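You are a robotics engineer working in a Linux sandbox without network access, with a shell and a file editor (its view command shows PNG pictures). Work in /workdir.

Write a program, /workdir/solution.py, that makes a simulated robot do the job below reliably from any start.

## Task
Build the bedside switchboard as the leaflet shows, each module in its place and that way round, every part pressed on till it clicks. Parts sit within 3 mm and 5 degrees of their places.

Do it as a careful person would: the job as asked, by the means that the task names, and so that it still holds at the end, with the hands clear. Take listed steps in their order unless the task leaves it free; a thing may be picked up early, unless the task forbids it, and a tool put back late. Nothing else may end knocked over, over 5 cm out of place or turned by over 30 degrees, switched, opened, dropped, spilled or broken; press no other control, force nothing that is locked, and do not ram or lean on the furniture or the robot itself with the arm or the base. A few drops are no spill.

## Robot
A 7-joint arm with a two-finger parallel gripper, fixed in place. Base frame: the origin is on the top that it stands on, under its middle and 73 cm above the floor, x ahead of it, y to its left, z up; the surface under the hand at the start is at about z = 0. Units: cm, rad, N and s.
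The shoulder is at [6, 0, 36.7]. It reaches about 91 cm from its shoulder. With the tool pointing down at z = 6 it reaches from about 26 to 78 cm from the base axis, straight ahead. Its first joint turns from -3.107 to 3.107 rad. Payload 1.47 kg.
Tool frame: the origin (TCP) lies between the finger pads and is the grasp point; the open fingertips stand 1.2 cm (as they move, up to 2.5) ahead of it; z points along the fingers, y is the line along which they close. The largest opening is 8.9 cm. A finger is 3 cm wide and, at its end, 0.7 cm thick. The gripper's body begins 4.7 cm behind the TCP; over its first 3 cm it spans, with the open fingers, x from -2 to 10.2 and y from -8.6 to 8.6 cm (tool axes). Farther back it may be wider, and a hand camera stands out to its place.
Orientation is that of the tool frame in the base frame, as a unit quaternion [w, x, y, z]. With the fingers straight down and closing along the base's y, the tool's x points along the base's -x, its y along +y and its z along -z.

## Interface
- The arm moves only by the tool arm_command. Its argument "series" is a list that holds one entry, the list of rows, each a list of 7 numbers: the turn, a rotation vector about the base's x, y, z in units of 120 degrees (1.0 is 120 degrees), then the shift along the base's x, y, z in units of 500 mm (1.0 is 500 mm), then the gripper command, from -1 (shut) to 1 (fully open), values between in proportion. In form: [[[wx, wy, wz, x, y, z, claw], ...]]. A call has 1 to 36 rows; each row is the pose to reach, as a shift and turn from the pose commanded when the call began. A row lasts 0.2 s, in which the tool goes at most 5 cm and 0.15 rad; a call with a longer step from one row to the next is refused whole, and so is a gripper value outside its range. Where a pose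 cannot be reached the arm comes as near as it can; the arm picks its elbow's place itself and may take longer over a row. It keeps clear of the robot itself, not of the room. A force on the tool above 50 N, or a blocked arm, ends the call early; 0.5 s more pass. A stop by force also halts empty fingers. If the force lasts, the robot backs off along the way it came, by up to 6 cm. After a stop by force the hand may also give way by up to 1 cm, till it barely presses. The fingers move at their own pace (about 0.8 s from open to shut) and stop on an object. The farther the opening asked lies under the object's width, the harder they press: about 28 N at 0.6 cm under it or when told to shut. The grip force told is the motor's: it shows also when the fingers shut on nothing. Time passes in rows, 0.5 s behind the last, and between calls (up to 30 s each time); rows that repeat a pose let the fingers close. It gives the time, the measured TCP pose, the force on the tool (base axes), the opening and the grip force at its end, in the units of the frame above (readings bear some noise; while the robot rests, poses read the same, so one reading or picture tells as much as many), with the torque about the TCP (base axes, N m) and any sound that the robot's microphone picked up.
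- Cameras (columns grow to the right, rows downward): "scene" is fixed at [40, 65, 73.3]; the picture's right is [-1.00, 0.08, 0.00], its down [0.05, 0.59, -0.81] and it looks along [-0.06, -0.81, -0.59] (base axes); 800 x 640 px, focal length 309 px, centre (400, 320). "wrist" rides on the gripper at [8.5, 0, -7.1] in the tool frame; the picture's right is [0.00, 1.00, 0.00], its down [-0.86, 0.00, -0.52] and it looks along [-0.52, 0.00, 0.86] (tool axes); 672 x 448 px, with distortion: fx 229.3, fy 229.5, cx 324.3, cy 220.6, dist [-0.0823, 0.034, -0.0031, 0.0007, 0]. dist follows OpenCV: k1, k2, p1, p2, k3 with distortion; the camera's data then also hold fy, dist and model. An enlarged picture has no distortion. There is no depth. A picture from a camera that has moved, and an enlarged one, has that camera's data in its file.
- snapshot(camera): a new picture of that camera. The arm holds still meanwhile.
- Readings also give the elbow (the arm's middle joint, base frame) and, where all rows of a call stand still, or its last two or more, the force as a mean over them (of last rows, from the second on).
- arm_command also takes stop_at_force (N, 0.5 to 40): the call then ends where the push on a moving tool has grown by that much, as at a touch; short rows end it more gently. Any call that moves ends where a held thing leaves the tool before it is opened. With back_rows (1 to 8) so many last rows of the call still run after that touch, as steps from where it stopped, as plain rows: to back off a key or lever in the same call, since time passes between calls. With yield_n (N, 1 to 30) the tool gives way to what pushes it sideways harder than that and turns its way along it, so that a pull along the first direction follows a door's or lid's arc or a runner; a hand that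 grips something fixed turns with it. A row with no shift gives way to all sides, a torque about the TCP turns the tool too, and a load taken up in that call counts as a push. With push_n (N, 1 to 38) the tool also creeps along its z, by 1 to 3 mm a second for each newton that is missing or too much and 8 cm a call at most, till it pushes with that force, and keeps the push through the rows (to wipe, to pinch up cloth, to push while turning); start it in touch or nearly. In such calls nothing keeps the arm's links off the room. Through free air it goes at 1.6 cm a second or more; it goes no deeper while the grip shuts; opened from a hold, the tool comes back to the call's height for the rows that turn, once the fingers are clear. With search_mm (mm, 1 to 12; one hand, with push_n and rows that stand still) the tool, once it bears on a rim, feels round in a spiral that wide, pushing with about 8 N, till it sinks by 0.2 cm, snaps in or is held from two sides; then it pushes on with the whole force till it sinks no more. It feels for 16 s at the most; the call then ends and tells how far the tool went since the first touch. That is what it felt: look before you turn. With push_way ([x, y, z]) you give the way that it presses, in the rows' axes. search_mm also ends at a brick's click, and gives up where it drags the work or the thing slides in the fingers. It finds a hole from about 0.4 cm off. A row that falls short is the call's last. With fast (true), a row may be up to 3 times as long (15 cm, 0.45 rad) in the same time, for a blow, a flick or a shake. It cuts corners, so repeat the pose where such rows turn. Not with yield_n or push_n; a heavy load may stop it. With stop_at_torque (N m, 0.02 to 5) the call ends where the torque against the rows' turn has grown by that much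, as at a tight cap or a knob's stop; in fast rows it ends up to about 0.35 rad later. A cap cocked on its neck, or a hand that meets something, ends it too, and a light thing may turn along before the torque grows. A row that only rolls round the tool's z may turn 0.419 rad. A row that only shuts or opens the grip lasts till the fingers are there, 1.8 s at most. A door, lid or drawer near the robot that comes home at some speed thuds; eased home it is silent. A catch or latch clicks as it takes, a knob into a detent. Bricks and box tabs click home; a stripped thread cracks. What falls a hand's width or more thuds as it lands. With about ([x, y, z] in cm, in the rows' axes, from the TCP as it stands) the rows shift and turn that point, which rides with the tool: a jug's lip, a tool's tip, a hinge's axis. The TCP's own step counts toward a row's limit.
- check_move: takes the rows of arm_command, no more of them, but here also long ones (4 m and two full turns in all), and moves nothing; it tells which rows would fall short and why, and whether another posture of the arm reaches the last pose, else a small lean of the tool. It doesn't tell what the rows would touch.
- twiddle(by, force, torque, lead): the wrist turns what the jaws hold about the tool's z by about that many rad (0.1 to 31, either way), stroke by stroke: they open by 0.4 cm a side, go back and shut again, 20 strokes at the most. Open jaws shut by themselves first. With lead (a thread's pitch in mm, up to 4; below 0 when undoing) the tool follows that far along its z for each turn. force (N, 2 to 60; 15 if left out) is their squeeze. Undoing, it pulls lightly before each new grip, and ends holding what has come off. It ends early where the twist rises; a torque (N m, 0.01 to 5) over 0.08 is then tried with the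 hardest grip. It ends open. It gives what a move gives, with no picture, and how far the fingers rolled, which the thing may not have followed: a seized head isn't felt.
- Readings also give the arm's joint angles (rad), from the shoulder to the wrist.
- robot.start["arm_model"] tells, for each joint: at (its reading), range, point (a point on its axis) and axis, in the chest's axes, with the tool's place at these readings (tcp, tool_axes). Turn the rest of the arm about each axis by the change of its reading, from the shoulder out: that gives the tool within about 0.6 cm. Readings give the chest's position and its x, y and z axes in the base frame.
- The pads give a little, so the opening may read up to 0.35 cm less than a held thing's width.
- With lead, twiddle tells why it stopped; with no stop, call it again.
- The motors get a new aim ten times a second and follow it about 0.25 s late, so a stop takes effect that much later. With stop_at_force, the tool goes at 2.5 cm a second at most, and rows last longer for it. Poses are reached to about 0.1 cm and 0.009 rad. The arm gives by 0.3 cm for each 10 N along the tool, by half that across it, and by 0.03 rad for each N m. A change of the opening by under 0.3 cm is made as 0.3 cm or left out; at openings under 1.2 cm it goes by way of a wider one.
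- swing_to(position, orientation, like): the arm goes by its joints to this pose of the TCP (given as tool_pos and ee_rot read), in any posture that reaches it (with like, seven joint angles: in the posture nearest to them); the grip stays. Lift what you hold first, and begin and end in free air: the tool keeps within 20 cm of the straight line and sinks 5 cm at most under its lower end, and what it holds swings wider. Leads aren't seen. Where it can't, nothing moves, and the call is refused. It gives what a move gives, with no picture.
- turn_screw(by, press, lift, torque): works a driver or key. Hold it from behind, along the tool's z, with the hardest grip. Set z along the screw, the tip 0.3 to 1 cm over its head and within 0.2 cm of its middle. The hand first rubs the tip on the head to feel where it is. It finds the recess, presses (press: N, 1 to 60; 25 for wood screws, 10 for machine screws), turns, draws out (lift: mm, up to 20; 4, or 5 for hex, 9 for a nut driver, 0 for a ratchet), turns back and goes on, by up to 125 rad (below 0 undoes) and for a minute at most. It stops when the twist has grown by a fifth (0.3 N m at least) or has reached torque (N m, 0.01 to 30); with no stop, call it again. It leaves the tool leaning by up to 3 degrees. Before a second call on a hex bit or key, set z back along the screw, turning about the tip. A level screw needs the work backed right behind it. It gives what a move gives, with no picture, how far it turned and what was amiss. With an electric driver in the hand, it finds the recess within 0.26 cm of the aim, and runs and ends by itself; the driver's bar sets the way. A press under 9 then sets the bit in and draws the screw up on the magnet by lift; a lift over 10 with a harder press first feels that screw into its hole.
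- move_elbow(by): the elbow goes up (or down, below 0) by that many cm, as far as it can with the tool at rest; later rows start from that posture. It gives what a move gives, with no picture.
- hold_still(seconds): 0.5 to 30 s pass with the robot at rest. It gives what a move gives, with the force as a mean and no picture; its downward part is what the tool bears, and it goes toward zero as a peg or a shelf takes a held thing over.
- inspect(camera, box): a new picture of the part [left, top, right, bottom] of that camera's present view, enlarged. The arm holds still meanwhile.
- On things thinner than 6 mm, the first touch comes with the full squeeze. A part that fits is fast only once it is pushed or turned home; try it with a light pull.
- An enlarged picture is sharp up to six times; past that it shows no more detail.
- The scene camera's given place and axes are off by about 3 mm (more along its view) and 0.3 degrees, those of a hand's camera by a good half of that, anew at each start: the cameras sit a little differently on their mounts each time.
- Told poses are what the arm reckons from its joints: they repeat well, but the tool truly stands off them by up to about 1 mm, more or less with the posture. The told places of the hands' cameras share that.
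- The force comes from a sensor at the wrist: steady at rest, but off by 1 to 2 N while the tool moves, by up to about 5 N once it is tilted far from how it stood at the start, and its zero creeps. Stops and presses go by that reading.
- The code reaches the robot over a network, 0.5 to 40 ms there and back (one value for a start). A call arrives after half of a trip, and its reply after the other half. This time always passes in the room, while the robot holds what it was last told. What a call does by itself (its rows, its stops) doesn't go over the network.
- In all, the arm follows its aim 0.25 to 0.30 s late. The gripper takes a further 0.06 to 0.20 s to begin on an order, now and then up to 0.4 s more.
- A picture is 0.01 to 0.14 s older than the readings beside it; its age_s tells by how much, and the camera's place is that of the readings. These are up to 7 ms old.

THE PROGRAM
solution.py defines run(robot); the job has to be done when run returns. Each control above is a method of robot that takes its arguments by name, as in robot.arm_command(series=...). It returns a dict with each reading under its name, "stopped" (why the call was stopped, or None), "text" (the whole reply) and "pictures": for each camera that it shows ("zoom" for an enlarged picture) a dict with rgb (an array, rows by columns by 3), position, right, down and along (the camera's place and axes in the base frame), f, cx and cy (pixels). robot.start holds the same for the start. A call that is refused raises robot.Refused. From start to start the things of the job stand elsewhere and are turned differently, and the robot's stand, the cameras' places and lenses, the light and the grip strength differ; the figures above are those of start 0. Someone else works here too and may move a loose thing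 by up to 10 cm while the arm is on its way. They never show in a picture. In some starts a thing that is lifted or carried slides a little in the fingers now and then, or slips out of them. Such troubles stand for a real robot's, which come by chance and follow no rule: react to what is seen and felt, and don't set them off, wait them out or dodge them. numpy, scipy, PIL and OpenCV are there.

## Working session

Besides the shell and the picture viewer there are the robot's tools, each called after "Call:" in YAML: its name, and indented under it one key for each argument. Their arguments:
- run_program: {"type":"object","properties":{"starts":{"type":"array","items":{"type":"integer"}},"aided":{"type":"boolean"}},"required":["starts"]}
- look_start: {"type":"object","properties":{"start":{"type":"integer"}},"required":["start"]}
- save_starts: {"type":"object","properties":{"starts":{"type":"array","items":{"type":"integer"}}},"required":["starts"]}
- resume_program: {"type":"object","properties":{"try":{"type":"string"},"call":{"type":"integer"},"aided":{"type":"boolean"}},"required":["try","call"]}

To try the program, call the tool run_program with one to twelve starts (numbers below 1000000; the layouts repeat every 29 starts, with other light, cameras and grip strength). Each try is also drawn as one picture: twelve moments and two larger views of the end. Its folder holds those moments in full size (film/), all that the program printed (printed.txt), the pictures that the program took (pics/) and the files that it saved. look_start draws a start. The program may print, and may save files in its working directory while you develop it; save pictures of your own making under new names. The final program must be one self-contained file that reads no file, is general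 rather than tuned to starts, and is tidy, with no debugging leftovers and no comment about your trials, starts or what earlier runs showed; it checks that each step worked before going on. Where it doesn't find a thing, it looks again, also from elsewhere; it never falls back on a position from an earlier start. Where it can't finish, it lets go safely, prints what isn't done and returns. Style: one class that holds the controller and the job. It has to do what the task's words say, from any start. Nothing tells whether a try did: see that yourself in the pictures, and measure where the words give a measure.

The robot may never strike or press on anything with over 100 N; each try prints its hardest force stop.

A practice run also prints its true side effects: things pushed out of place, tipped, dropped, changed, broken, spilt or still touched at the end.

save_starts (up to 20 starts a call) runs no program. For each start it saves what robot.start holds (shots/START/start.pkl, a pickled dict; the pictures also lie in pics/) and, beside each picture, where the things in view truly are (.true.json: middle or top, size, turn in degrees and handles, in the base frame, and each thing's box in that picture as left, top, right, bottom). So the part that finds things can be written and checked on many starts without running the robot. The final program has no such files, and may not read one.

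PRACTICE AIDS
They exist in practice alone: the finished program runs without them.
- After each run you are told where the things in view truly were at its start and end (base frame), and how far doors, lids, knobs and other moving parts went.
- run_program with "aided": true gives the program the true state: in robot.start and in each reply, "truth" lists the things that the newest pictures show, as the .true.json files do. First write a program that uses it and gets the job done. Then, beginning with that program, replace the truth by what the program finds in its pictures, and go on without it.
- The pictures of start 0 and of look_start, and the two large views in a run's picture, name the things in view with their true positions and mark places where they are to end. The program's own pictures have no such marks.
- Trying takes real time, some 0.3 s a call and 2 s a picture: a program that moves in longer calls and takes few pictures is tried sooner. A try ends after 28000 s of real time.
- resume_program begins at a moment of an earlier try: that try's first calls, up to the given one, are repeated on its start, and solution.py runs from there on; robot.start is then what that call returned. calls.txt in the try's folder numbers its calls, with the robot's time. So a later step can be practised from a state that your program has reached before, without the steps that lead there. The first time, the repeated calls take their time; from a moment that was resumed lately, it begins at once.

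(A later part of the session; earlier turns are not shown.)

```bash
cd /workdir; cat src/20_vision.py
```

```text
# ---------------------------------------------------------------------------------- seeing

TONES = np.array([[1 / 3, 1, 0], [1 / 3, -1, 1], [1 / 3, 0, -1]], np.float32)
CONTRAST = np.array([1, 2, 2], np.float32)
LEVEL = (1, 1, 0.001, 0.0003, 0.0003, 0.3)
SURE = 0.64


def view_of(picture, mount, in_front):
    """A picture with its camera. Its tones are brightness, red over green and green over blue, as logs."""
    told = np.eye(4)
    told[:3] = np.column_stack([picture[key] for key in ("right", "down", "along", "position")])
    tones = np.log(cv2.GaussianBlur(picture["rgb"].astype(np.float32), (0, 0), 0.8) + 8) @ TONES
    return SimpleNamespace(told=told, pose=told @ mount, f=picture["f"], tones=tones, in_front=in_front,
                           centre=np.array([picture["cx"], picture["cy"]]) - 0.5)


def project(view, points):
    """The points' pixels, and whether they lie in the picture."""
    rays = (points - view.pose[:3, 3]) @ view.pose[:3, :3]
    pixels = rays[..., :2] / np.maximum(rays[..., 2:], 0.5) * view.f + view.centre
    return pixels, (rays[..., 2] > 2) & (pixels > 2).all(-1) & (pixels < np.array(view.tones.shape[1::-1]) - 3).all(-1)


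def sample(image, pixels):
    flat = pixels.reshape(-1, 2).astype(np.float32)
    padded = np.concatenate([flat, np.zeros((512 - len(flat) % 512, 2), np.float32)]).reshape(-1, 512, 2)
    values = cv2.remap(image, padded, None, cv2.INTER_LINEAR, borderMode=cv2.BORDER_REPLICATE)
    return values.reshape((-1,) + image.shape[2:])[:len(flat)].reshape(pixels.shape[:-1] + image.shape[2:])


def in_sight(view, points, others):
    """The points' pixels, and whether neither the hand nor other blocks hide them."""
    pixels, seen = project(view, points)
    if seen.any():
        eye, middle = view.pose[:3, 3], points[seen].mean(0)
        spread = np.linalg.norm(points[seen] - middle, axis=1).max()
        screens = np.concatenate([view.in_front, others])
        share = np.linspace(0, 1, 25)[:, None]
        near = distance(middle + share * (eye - middle), screens) < (1 - share) * spread + np.linalg.norm(eye - middle) / 48
        seen[seen] = ~hidden(points[seen], eye, screens[near.any(0)])
    return pixels, seen


def edges_in_view(form, T, view, others):
    """The places and directions of the shape's edge marks that the camera sees, and which have a bright side."""
    place, first, second, extra = form.marks.transpose(1, 0, 2)
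    eye = at(inverse(T), view.pose[:3, 3])
    a, b = ((eye - place) * first).sum(1), ((eye - place) * second).sum(1)
    both = (a > 0) & (b > 0)
    shown = ((a > 0) != (b > 0)) | (both & (extra[:, 1] > 0))
    if len(form.blocks) > 1:
        shown[shown] = ~hidden((place + 0.02 * (first + second))[shown], eye, form.blocks)
    share = np.where(both, 0.5, (a > 0) != (a + b > 0))[:, None]
    points = carry(T, (place - extra[:, :1] * (share * second + (1 - share) * first))[shown])
    seen = in_sight(view, points, others)[1]
    return points[seen], unit(np.cross(first, second))[shown][seen] @ T[:3, :3].T, extra[shown][seen, 2:] > 0


def edge_equations(form, T, views, others, reach):
    """Normal equations that draw the shape (first six) and the camera's mount (last six) onto the pictures' edges.

    Also gives the share of the marks that lie on an edge already.
    """
    H, g, hits, count = np.zeros((12, 12)), np.zeros(12), 0, 1e-9
    for view in views:
        points, ways, bright = edges_in_view(form, T, view, others)
        if len(points) < 8:
            continue
        R = view.pose[:3, :3]
        rays, pixels = (points - view.pose[:3, 3]) @ R, project(view, points)[0]
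        along = unit(project(view, points + 0.01 * ways)[0] - pixels)
        across = along[:, ::-1] * [1, -1]
        grain = np.median(rays[:, 2]) / view.f
        pace = max(1.0, reach / grain / 14)
        last = int(max(reach / grain / pace, 2)) + 2
        offsets = np.arange(-last, last + 1) * pace
        strip = pixels[:, None, None] + across[:, None, None] * offsets[:, None, None] \
            + along[:, None, None] * (np.linspace(-0.12, 0.12, 5)[:, None] / grain)
        profile = sample(view.tones, strip).mean(2) * CONTRAST
        slope = np.linalg.norm(profile[:, 2:] - profile[:, :-2], axis=2)
        inner = slope[:, 1:-1]
        peak = (inner >= slope[:, :-2]) & (inner >= slope[:, 2:]) & ~(bright & (profile[:, 3:-1, 0] > profile[:, 1:-3, 0]))
        best = (peak * inner / (inner + 0.3) * np.exp(-(offsets[2:-2] / offsets[-2]) ** 2)).argmax(1)
        rows = np.arange(len(best))
        left, top, right = slope[rows, best], slope[rows, best + 1], slope[rows, best + 2]
        error = (offsets[best + 2] + 0.5 * pace * (left - right) / np.minimum(left - 2 * top + right, -1e-6)) * grain
        clear = np.clip((top - 0.03) / 0.07, 0, 1) * peak[rows, best]
        noise = np.hypot(0.7 * grain, 0.025)
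        weight = clear / (1 + (error / max(noise, reach / 2.5)) ** 2) ** 2 / noise ** 2 / 4
        normal = np.column_stack([across, -(across * rays[:, :2]).sum(1) / rays[:, 2]])
        J = np.hstack([normal @ R.T, np.cross(points - T[:3, 3], normal @ R.T), -normal, -np.cross(rays, normal)])
        H += J.T @ (J * weight[:, None])
        g += J.T @ (weight * error)
        hits += (clear * np.exp(-0.5 * (error / (1.5 * noise)) ** 2)).sum()
        count += len(points)
    return H, g, hits / max(count, 25)


def nudged(T, change):
    """The pose shifted, and turned about its own origin."""
    out = turn(change[3:]) @ T
    out[:3, 3] = T[:3, 3] + change[:3]
    return out


def fit(form, T, views, others, reaches=(0.5, 0.35, 0.25, 0.15, 0.1), slack=(1, 1, 1, 0.3, 0.3, 0.3), axes=np.eye(3)):
    """The pose near T at which the shape's edges lie on the pictures', and how well they do.

    The slack tells how far off T may be, in shift along and turn about the axes.
    """
    both = np.kron(np.eye(2), axes)
    prior, start, match = both @ np.diag(1 / np.square(slack)) @ both.T, T, 0
    for reach in reaches:
        H, g, match = edge_equations(form, T, views, others, reach)
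        gone = np.concatenate([(T - start)[:3, 3], rotation_vector(T @ inverse(start))])
        T = nudged(T, np.linalg.solve(H[:6, :6] + prior, g[:6] - prior @ gone))
    return T, match


def calibrate(parts, views):
    """How the camera truly sits on its mount, from large parts seen in several views. Corrects views and parts."""
    mount, nothing = np.eye(4), blocks()
    prior = np.diag(1 / np.square([0.15, 0.15, 0.2, 0.004, 0.004, 0.004])) * 10
    for reach in (0.4, 0.3, 0.2, 0.15, 0.12, 0.1):
        A, b = prior.copy(), -prior @ np.concatenate([mount[:3, 3], rotation_vector(mount)])
        systems = [edge_equations(SHAPES[part.kind], part.pose, views, nothing, reach)[:2] for part in parts]
        for H, g in systems:
            link = np.linalg.solve(H[:6, :6] + np.eye(6), H[:6, 6:]).T
            A += H[6:, 6:] - link @ H[:6, 6:]
            b += g[6:] - link @ g[:6]
        change = np.linalg.solve(A, b)
        mount = mount @ shift(change[:3]) @ turn(change[3:])
        for part, (H, g) in zip(parts, systems):
            part.pose = nudged(part.pose, np.linalg.solve(H[:6, :6] + np.eye(6), g[:6] - H[:6, 6:] @ change))
        for view in views:
            view.pose = view.told @ mount
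    return mount


def tones_at(points, views, others):
    """The tones that each view shows at the points; not a number where it doesn't see them."""
    tones = np.full((len(views),) + points.shape, np.nan)
    for row, view in zip(tones, views):
        pixels, seen = in_sight(view, points, others)
        row[seen] = sample(view.tones, pixels[seen])
    return tones


def usual(tones):
    """The median of the tones that were seen, or None."""
    tones = tones.reshape(-1, 3)
    tones = tones[np.isfinite(tones[:, 0])]
    return np.median(tones, 0) if len(tones) else None


def flat_guesses(form, floor, views, frame, span, count=4):
    """Scores and poses, up to half a turn, at which a shape that is level in a frame matches the pictures best."""
    cell, size = 0.35, 38
    xs, ys = np.arange(span[0], span[1], cell), np.arange(span[2], span[3], cell)
    marks = form.marks[form.marks[:, 2, 2] > 0.5]
    marks = marks[marks[:, 0, 2] == marks[0, 0, 2]]
    points = carry(frame, lattice(xs, ys, [floor + marks[0, 0, 2]])).reshape(len(xs), len(ys), 3)
    field, seen = np.zeros((len(xs), len(ys), 2), np.float32), np.full((len(xs), len(ys), 1), 0.5, np.float32)
    for view in views:
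        pixels, inside = project(view, points)
        dx, dy = np.gradient(sample(cv2.blur(view.tones, (3, 3)), pixels) * CONTRAST, axis=(0, 1))
        lines = np.stack([(dx * dx - dy * dy).sum(2), (2 * dx * dy).sum(2)], 2)
        field += inside[..., None] * lines / ((dx * dx + dy * dy).sum(2, keepdims=True) + 0.006)
        seen += inside[..., None]
    field = cv2.copyMakeBorder(cv2.GaussianBlur(field / seen, (0, 0), 0.6), *[size] * 4, cv2.BORDER_CONSTANT)
    yaws, scores = np.arange(0, np.pi, np.pi / 72), []
    for yaw in yaws:
        i, j = np.rint(carry(spin(Z, yaw), marks[:, 0])[:, :2] / cell + size).astype(int).T
        angle = 2 * (np.arctan2(marks[:, 1, 1], marks[:, 1, 0]) + yaw)
        template = np.zeros((2 * size + 1, 2 * size + 1, 2), np.float32)
        template[i, j] = np.column_stack([np.cos(angle), np.sin(angle)])
        scores.append(cv2.matchTemplate(field, template, cv2.TM_CCORR))
    score, yaw, guesses = np.max(scores, 0), yaws[np.argmax(scores, 0)], []
    for _ in range(count):
        i, j = np.unravel_index(score.argmax(), score.shape)
        guesses.append((score[i, j], frame @ shift([xs[i], ys[j], floor]) @ spin(Z, yaw[i, j])))
        score[max(i - 3, 0):i + 4, max(j - 3, 0):j + 4] = -np.inf
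    return guesses


def find_case(views):
    """The case's pose: a rim with a bright floor inside, darker all round, and a red post in a corner."""
    form, nothing, best = SHAPES["case"], blocks(), (0.3, None)
    for _, guess in flat_guesses(form, BOARD_TOP, views, np.eye(4), (10, 70, -55, 55), 8):
        for T in (guess, guess @ spin(Z, np.pi)):
            T, match = fit(form, T, views, nothing, (0.8, 0.5, 0.4, 0.3), (1, 1, 0.02, 0.002, 0.002, 0.1))
            spots = lattice([-6, 0, 6], [-4, 0, 4], [4.8]), lattice([-13, 13], [-6, 0, 6], [0]), np.array([[-9.2, 6.7, 5.6]])
            inside, outside, post = [usual(tones_at(carry(T, points), views, nothing)) for points in spots]
            if all(tone is not None for tone in (inside, outside, post)) and match > best[0] and post[1] - inside[1] > 0.4 \
                    and inside[0] - inside[2] > outside[0] - outside[2] + 0.3:
                best = match, T
    return best[1]


def leaning_frames(site, work):
    """Frames whose floors touch the work from above and at a slant from all sides."""
    points = carry(inverse(site), corners(work))
    about, slant = np.vstack([[0, 0], lattice(np.arange(16) * np.pi / 8, np.arange(1, 8) * 0.11)]).T
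    turns = spin(Z, about) @ spin(Y, slant) @ spin(Z, -about)
    heights = turns[:, :3, 2] @ points.T
    touching = heights > heights.max(1, keepdims=True) - 0.1
    return site @ shift(touching @ points / touching.sum(1, keepdims=True)) @ turns


def find_plate(kind, views, site, span, work):
    """The grid or the cover as a part, or None. It may lie on the ground, on the work or against it."""
    form, best = SHAPES[kind], new_part(kind, None, 0.45)
    near_work = span[0] < 15 and span[1] > -15
    on_ground = [(floor, site, span) for floor in (0.3, 3.2)]
    on_work = [(floor, site, (-9, 9, -9, 9)) for floor in (6, 7, 8)] \
        + [(-0.4, frame, (-13, 13, -13, 13)) for frame in leaning_frames(site, work)]
    for planes in ([(BOARD_TOP, site, span)], on_ground, on_work * near_work):
        guesses = [guess for floor, frame, area in planes for guess in flat_guesses(form, floor, views, frame, area, 3)]
        for _, guess in sorted(guesses, key=lambda found: -found[0])[:6]:
            for T in (guess, guess @ spin(Z, np.pi))[:2 if kind == "grid" else 1]:
                T, match = fit(form, T, views, blocks(), (0.8, 0.6, 0.4, 0.3, 0.2, 0.15))
                best = new_part(kind, T, match) if match > best.match else best
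        if best.match > 0.62:
            break
    return None if best.pose is None else best


def ramp(values, low, high):
    return np.clip((values - low) / (high - low), 0, 1)


def standing_out(view, white, known):
    """For each pixel: how unlike the brown board and table it is, how dark, and whether it misses the known blocks."""
    light, red, yellow = np.moveaxis(view.tones - white.astype(np.float32), 2, 0)
    brown = light[::4, ::4][(red + yellow)[::4, ::4] > 0.18]
    light = light - (np.percentile(brown, 60) if brown.size else -0.7)
    unlike = np.maximum.reduce([ramp(red + yellow, 0.18, 0.11), ramp(yellow - 1.6 * red, 0.04, 0.075), ramp(red, 0.35, 0.45)])
    height, width = light.shape
    pixels = lattice(np.arange(3, height, 7), np.arange(3, width, 7))[:, ::-1]
    ends = carry(view.pose, 150 * np.column_stack([(pixels - view.centre) / view.f, np.ones(len(pixels))]))
    free = ~hidden(ends, view.pose[:3, 3], np.concatenate([known, view.in_front])).reshape(len(range(3, height, 7)), -1)
    free = cv2.resize(free.astype(np.float32), (width, height)) > 0.9
    return np.dstack([unlike, ramp(light, -0.25, -0.6) * ramp(red, 0.4, 0.3), free]).astype(np.float32)


CELL, KERNEL, STRAY = 0.4, 8, 3


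def carve(views, white, site, span, known):
    """Cells of the span: their places, how surely something fills them, and how dark that is."""
    axes = [np.arange(low, high, CELL) for low, high in np.reshape(span, (3, 2))]
    cells = lattice(*axes)
    above = (cells[:, 2] > ground(cells)) & (cells[:, 2] < 6.5)
    points = carry(site, cells[above]).astype(np.float32)
    least, sums, count = np.ones(len(points)), np.zeros((len(points), 2)), np.zeros(len(points))
    for view in views:
        pixels, inside = project(view, points)
        values = sample(standing_out(view, white, known), pixels[inside])
        inside[inside] = telling = values[:, 2] > 0.5
        least[inside] = np.minimum(least[inside], values[telling, 0])
        sums[inside] += values[telling, :2]
        count[inside] += 1
    mean = sums / np.maximum(count, 1)[:, None]
    filled = (0.55 * least + 0.45 * mean[:, 0]) * np.minimum(count / 2, 1)
    carved, size = np.zeros((2, len(cells)), np.float32), [len(axis) for axis in axes]
    carved[:, above] = filled, filled * mean[:, 1]
    return cells.reshape(size + [3]), carved.reshape([2] + size)


@cache
def templates(kind):
    """A small part's turns about its middle, for each the weights of the cells round it, and how unlikely it is."""
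    if kind == "knob":
        angles = np.concatenate([[[0, 0, 0]], lattice(np.arange(8) * np.pi / 8, [0], [np.pi / 2])])
    else:
        angles = np.concatenate([lattice(np.arange(12) * np.pi / 12, [0, -0.3, 0.3, -0.65, 0.65], np.arange(16) * np.pi / 8),
                                 lattice(np.arange(24) * np.pi / 12, [np.pi / 2], [0])])
    turns = spin(Z, angles[:, 0]) @ spin(X, angles[:, 1]) @ spin(Y, angles[:, 2]) @ shift(-middle_of(kind))
    cells, solid = lattice(*[np.arange(-KERNEL, KERNEL + 1) * CELL] * 3), SHAPES[kind].blocks[:2]
    weights = np.zeros((len(turns), 2, len(cells)), np.float32)
    for weight, T in zip(weights, turns):
        depth = distance(carry(inverse(T), cells), solid)
        inside = ramp(depth, 0.2, -0.2)
        beside = ramp(depth.min(1), 0, 0.4) * ramp(depth.min(1), 1.1, 0.7) * ramp(cells[:, 2], 1.0, 0.0)
        weight[0] = inside.max(1) - 0.8 * beside
        weight[1] = inside @ ([-1] if kind == "knob" else [0.25, -0.4])
        weight /= np.sqrt(inside.max(1).sum())
    leaning = np.abs(np.sin(2 * angles[:, 1:])).sum(1) > 0.1
    return turns, weights.reshape(len(turns), -1) / np.sqrt(inside.max(1).sum()), leaning


def ground(points):
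    """The height of the board or table under points of the site."""
    return BOARD_TOP * (np.abs(points[..., :2] - ROOM[1, 0, :2]) < ROOM[1, 4, :2]).all(-1)


def settled(kind, T, site):
    """The pose in which a part comes to lie flat on the ground from the pose T."""
    if kind == "knob":
        T, ups = T @ spin(Z, np.arctan2(T[2, 1], T[2, 0])), np.array([Z, -Z, X])
    else:
        ups = unit(np.array([Z, -Z, X + 0.045 * Z, 0.045 * Z - X, Y + 0.11 * Z, 0.11 * Z - Y]))
    up, middle = T[:3, :3] @ ups[(ups @ T[2, :3]).argmax()], at(T, middle_of(kind))
    flat = shift(middle) @ turn(unit(np.cross(up, Z)) * np.arccos(min(up[2], 1))) @ shift(-middle) @ T
    points = carry(inverse(site), corners(placed(flat, SHAPES[kind].blocks)))
    return shift((ground(points) - points[:, 2]).max() * Z) @ flat


def rested(kind, T, site):
    """The pose T made to lie flat on the ground, if it nearly does."""
    flat = settled(kind, T, site)
    floor = ground(carry(inverse(site), corners(placed(flat, SHAPES[kind].blocks))))
    leeway = 0.25 if kind == "knob" or floor.min() == floor.max() else 0.08
    near = np.linalg.norm(at(flat - T, middle_of(kind))) < 0.3 and kind not in PLATES
    turned = flat[:3, 2] @ T[:3, 2] if kind == "knob" else flat[2, :3] @ T[2, :3]
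    return flat if near and turned > np.cos(leeway) else T


def small_guesses(kind, cells, patch, count):
    """The poses in the site at which a part rests on the ground and suits the carved patch best, and their scores.

    The cells are the places that its middle may take.
    """
    turns, weights, leaning = templates(kind)
    windows = np.lib.stride_tricks.sliding_window_view(patch, (2,) + (2 * KERNEL + 1,) * 3).reshape(-1, weights.shape[1])
    scores = (weights @ windows.T).reshape(len(turns), -1, cells.shape[2])
    places = cells[:, :, 0].reshape(-1, 3)
    points = carry(turns, corners(SHAPES[kind].blocks))[:, None] + places[:, None]
    floor = ground(points)
    rise = (floor - points[..., 2]).max(2)
    level = np.clip(np.rint(rise / CELL).astype(int), 0, cells.shape[2] - 1)
    scores = np.take_along_axis(scores, level[..., None], 2)[..., 0] - (floor.min(2) == floor.max(2)) * leaning[:, None]
    i, j = np.unravel_index(np.argsort(-scores, None)[:count], scores.shape)
    return shift(places[j] + rise[i, j, None] * Z) @ turns[i], scores[i, j]


def rough_match(form, poses, views):
    """For many poses at once: how far the shape's edges run along the pictures' edges, within a few mm."""
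    place, first, second, extra = form.marks[::2].astype(np.float32).transpose(1, 0, 2)
    poses = poses.astype(np.float32)
    points, ways = carry(poses, place), unit(np.cross(first, second)) @ poses[:, :3, :3].transpose(0, 2, 1)
    total, count = np.zeros(len(poses)), np.ones(len(poses))
    for view in views:
        pixels, inside = project(view, points)
        if inside.mean() < 0.5:
            continue
        low, high = pixels[inside].min(0).astype(int), pixels[inside].max(0).astype(int) + 3
        tones = view.tones[low[1]:high[1], low[0]:high[0]] * CONTRAST
        dx, dy = (cv2.Sobel(tones, -1, *order, scale=0.25) for order in ((1, 0), (0, 1)))
        lines = np.dstack([(dy * dy - dx * dx).sum(2), -2 * (dx * dy).sum(2)]) / ((dx * dx + dy * dy).sum(2, keepdims=True) + 0.004)
        blur = 0.13 * view.f / np.linalg.norm(view.pose[:3, 3] - poses[0, :3, 3])
        field = sample(cv2.GaussianBlur(lines, (0, 0), blur), pixels - low)
        sight = (inverse(poses) @ view.pose[:, 3])[:, None, :3] - place
        a, b = (sight * first).sum(2) > 0, (sight * second).sum(2) > 0
        shown = inside & ((a != b) | (a & b & (extra[:, 1] > 0)))
        u, v = np.moveaxis(unit(project(view, points + 0.1 * ways)[0] - pixels), 2, 0)
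        total += (shown * (field[..., 0] * (u * u - v * v) + field[..., 1] * 2 * u * v)).sum(1)
        count += shown.sum(1)
    return total / count


def best_fit(kind, poses, scores, views, others, tries):
    """Fits a part from the most promising of many rough poses on; gives the best pose and its match."""
    form, middles, fits = SHAPES[kind], at(poses, middle_of(kind)), []
    scores = scores + np.concatenate([rough_match(form, some, views) for some in np.array_split(poses, len(poses) // 5000 + 1)])
    for _ in range(tries):
        best = scores.argmax()
        fits.append(fit(form, poses[best], views, others, (0.45, 0.3, 0.25, 0.2, 0.15, 0.1)))
        alike = (poses[:, :3, 2] @ poses[best, :3, 2] > 0.92) & (np.abs(poses[:, :3, 1] @ poses[best, :3, 1]) > 0.92)
        scores[alike & (np.linalg.norm(middles - middles[best], axis=1) < 0.7)] = -np.inf
    return fit(form, max(fits, key=lambda found: found[1])[0], views, others, (0.4, 0.3, 0.2, 0.15, 0.1, 0.1))


STEPS = {"switch": (1.03, 0.02, 0.03), "indicator": (1.03, 0.02, 0.03), "blank": (0.95, 0.07, 0.19), "dimmer": (0.62, 0, -0.01),
         "fan": (0.38, -0.27, -0.35), "red": (0.17, 1.0, 0.1), "charger": (-0.15, 0.02, 0.03)}


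def face_tones(T, points, normal, views, others):
    """For each view that faces them, the mean tones at points of one face of a part; else not a number."""
    points, normal = carry(T, points), T[:3, :3] @ normal
    tones = tones_at(points, views, others).mean(1)
    tones[[unit(view.pose[:3, 3] - points[0]) @ normal < 0.25 for view in views]] = np.nan
    return tones


def study(part, views, others):
    """Notes a part's colours, and turns its pose the right way round where its outline doesn't tell."""
    def face(xs, ys, zs, normal, T=part.pose):
        return face_tones(T, lattice(xs, ys, zs), normal, views, others)

    def sides(x, y, zs):
        return np.array([face([s * x], [-1.4, -0.5, 0.5, 1.4], zs, s * X) for s in (-1, 1)]
                        + [face([-0.62, 0.62], [s * y], zs, s * Y) for s in (-1, 1)])

    if part.kind == "knob":
        ends = [usual(face([0], [0], [z], s * Z) - face([-0.45, 0.45], [-0.45, 0.45], [z], s * Z)) for z, s in ((1.5, 1), (0, -1))]
        if sum(s * (-end[0] - 0.4) for end, s in zip(ends, (1, -1)) if end is not None) > 0:
            part.pose = part.pose @ shift(1.5 * Z) @ spin(Y, np.pi)
    elif part.kind == "grid":
        turns = part.pose @ spin(Z, np.array([0, np.pi]))
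        gaps = [[usual(np.abs(face([x], [y], [1.4], Z, T) - face([0.7 * x], [0], [1.4], Z, T)))
                 for x, y in ((-9.2, 6.7), (-4.6, -2.8), (-4.6, -4.2))] for T in turns]
        if sum(b @ CONTRAST - a @ CONTRAST for a, b in zip(*gaps) if a is not None and b is not None) > 0:
            part.pose = turns[1]
    elif part.kind == "socket":
        turns = part.pose @ spin(Z, np.arange(4) * np.pi / 2)
        holes = [usual(face([0], [1.18], [3.3], Z, T) + 2 * face([-0.95, 0.95], [-0.85], [3.3], Z, T)) for T in turns]
        part.pose = turns[np.argmin([np.inf if tone is None else tone[0] for tone in holes])]
    elif part.kind != "cover":
        step = usual(sides(1.1, 2.25, [2.75]) - sides(1.0, 2.0, [0.6, 1.4]))
        top = usual(face([-0.3, 0.3], [-1.1, 1.1], [3.4], Z))
        if step is not None:
            part.step = step if part.step is None else (part.step + step) / 2
        part.top = part.top if top is None else top


def identify(parts, kinds, white):
    """Gives each narrow module the one of the kinds that its colours suit best."""
    costs = np.zeros((len(parts), len(kinds)))
    for (i, j), _ in np.ndenumerate(costs):
        part, kind = parts[i], kinds[j]
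        if part.step is not None:
            costs[i, j] = np.linalg.norm((part.step - STEPS[kind]) * [1, 2, 2.5])
        if part.top is not None:
            costs[i, j] += 0.5 * (((part.top - white)[1:].min() > 0.33 and kind != "red") != (kind == "indicator"))
    for i, j in zip(*linear_sum_assignment(costs)):
        parts[i].kind = kinds[j]


def find_small(views, white, site, span, known, wanted, least):
    """The modules and knobs in a span of the site that match at least so well. All narrow modules are called blank."""
    margin = (KERNEL + STRAY) * CELL
    span = np.concatenate([np.add(span, [-margin, margin] * 2), [0.6 - KERNEL * CELL, 4.3 + KERNEL * CELL]])
    cells, carved = carve(views, white, site, span, grown(known, 0.2))
    found, reach = [], KERNEL + STRAY
    tried = np.pad(np.zeros(np.subtract(cells.shape[:2], 2 * reach), bool), reach, constant_values=True)
    for _ in range(3 * len(wanted) + 6):
        mass = (carved[0] * (cells[..., 2] < ground(cells) + 2.2)).sum(2) * CELL
        promise = (ndimage.gaussian_filter(mass, 1.6) - 0.8 * ndimage.gaussian_filter(mass, 6)) * ~tried
        promise += 0.5 * ndimage.gaussian_filter(mass, 3.5) * ~tried
        i, j = np.unravel_index(promise.argmax(), promise.shape)
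        sure = [part.kind for part in found if part.match > SURE]
        if promise[i, j] < 0.2 or len(sure) == len(wanted):
            break
        close = slice(i - reach, i + reach + 1), slice(j - reach, j + reach + 1)
        middles = cells[close][KERNEL:-KERNEL, KERNEL:-KERNEL, KERNEL:-KERNEL]
        near = [view for view in views if project(view, at(site, middles.mean((0, 1, 2))))[1]]
        others = np.concatenate([known] + [solid_of(part) for part in found])
        best = new_part(None, None, least)
        for kind, count, tries in (("blank", 900, 3), ("socket", 500, 2), ("knob", 150, 2)):
            if sure.count(kind) < wanted.count(kind):
                guesses, scores = small_guesses(kind, middles, carved[(slice(None), *close)], count)
                if scores[0] > 0.15:
                    T, match = best_fit(kind, site @ guesses, 0.3 * scores, near, grown(others, -0.15), tries)
                    best = new_part(kind, T, match) if match > best.match else best
        if best.kind:
            found.append(best)
            carved[(slice(None), *close)] *= distance(carry(site, cells[close]), solid_of(best)).min(-1) > 0.7
        tried[i - 3:i + 4, j - 3:j + 4] = True
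    found.sort(key=lambda part: -part.match)
    return [part for kind in sorted(set(wanted)) for part in [one for one in found if one.kind == kind][:wanted.count(kind)]]


def newly_there(before, after, site):
    """The middle of what has come to lie on the work between two like pictures of it, or None."""
    xs, ys = np.arange(-10.5, 10.5, 0.1), np.arange(-8, 8, 0.1)
    points = carry(site, lattice(xs, ys, [8])).reshape(len(xs), len(ys), 3)
    change = np.subtract(*[sample(view.tones, project(view, points)[0]) for view in (before, after)])
    change = np.linalg.norm((change - np.median(change, (0, 1))) * CONTRAST, axis=2)
    patches = ndimage.label(ndimage.binary_closing(ndimage.binary_opening(change > 0.22, np.ones((4, 4))), np.ones((7, 7))))[0]
    sizes = np.bincount(patches.ravel(), minlength=2)[1:]
    if sizes.max() < 90:
        return None
    middle = points[patches == sizes.argmax() + 1].mean(0)
    sight = after.pose[:3, 3] - middle
    return middle + sight / sight[2]


def guesses_on_work(kind, middle, work):
    """Poses in which a small part rests on the work near a place, and how likely they are."""
    turns, _, leaning = templates(kind)
    level = lattice(*[np.arange(-30, 31) * 0.2] * 2, [0]) + middle
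    below = (np.abs(in_blocks(level, work)[..., :2]) < work[:, 4, :2]).all(-1)
    heights = (below * (work[:, 0, 2] + work[:, 4, 2])).max(1).reshape(61, 61).astype(np.float32)
    offsets = lattice(*[np.arange(-6, 7) * 0.3] * 2, [0])
    points = carry(turns, np.concatenate([SHAPES[kind].marks[::4, 0], corners(SHAPES[kind].blocks)]))
    rise = np.array([(sample(heights, (points + offset)[..., 1::-1] / 0.2 + 30) - points[..., 2]).max(1) for offset in offsets])
    poses = shift((offsets + middle * [1, 1, 0])[:, None] + (rise - 0.25 * leaning)[..., None] * Z) @ turns
    return poses.reshape(-1, 4, 4), (-0.015 * (offsets ** 2).sum(1, keepdims=True) - 0.03 * leaning).ravel()
```

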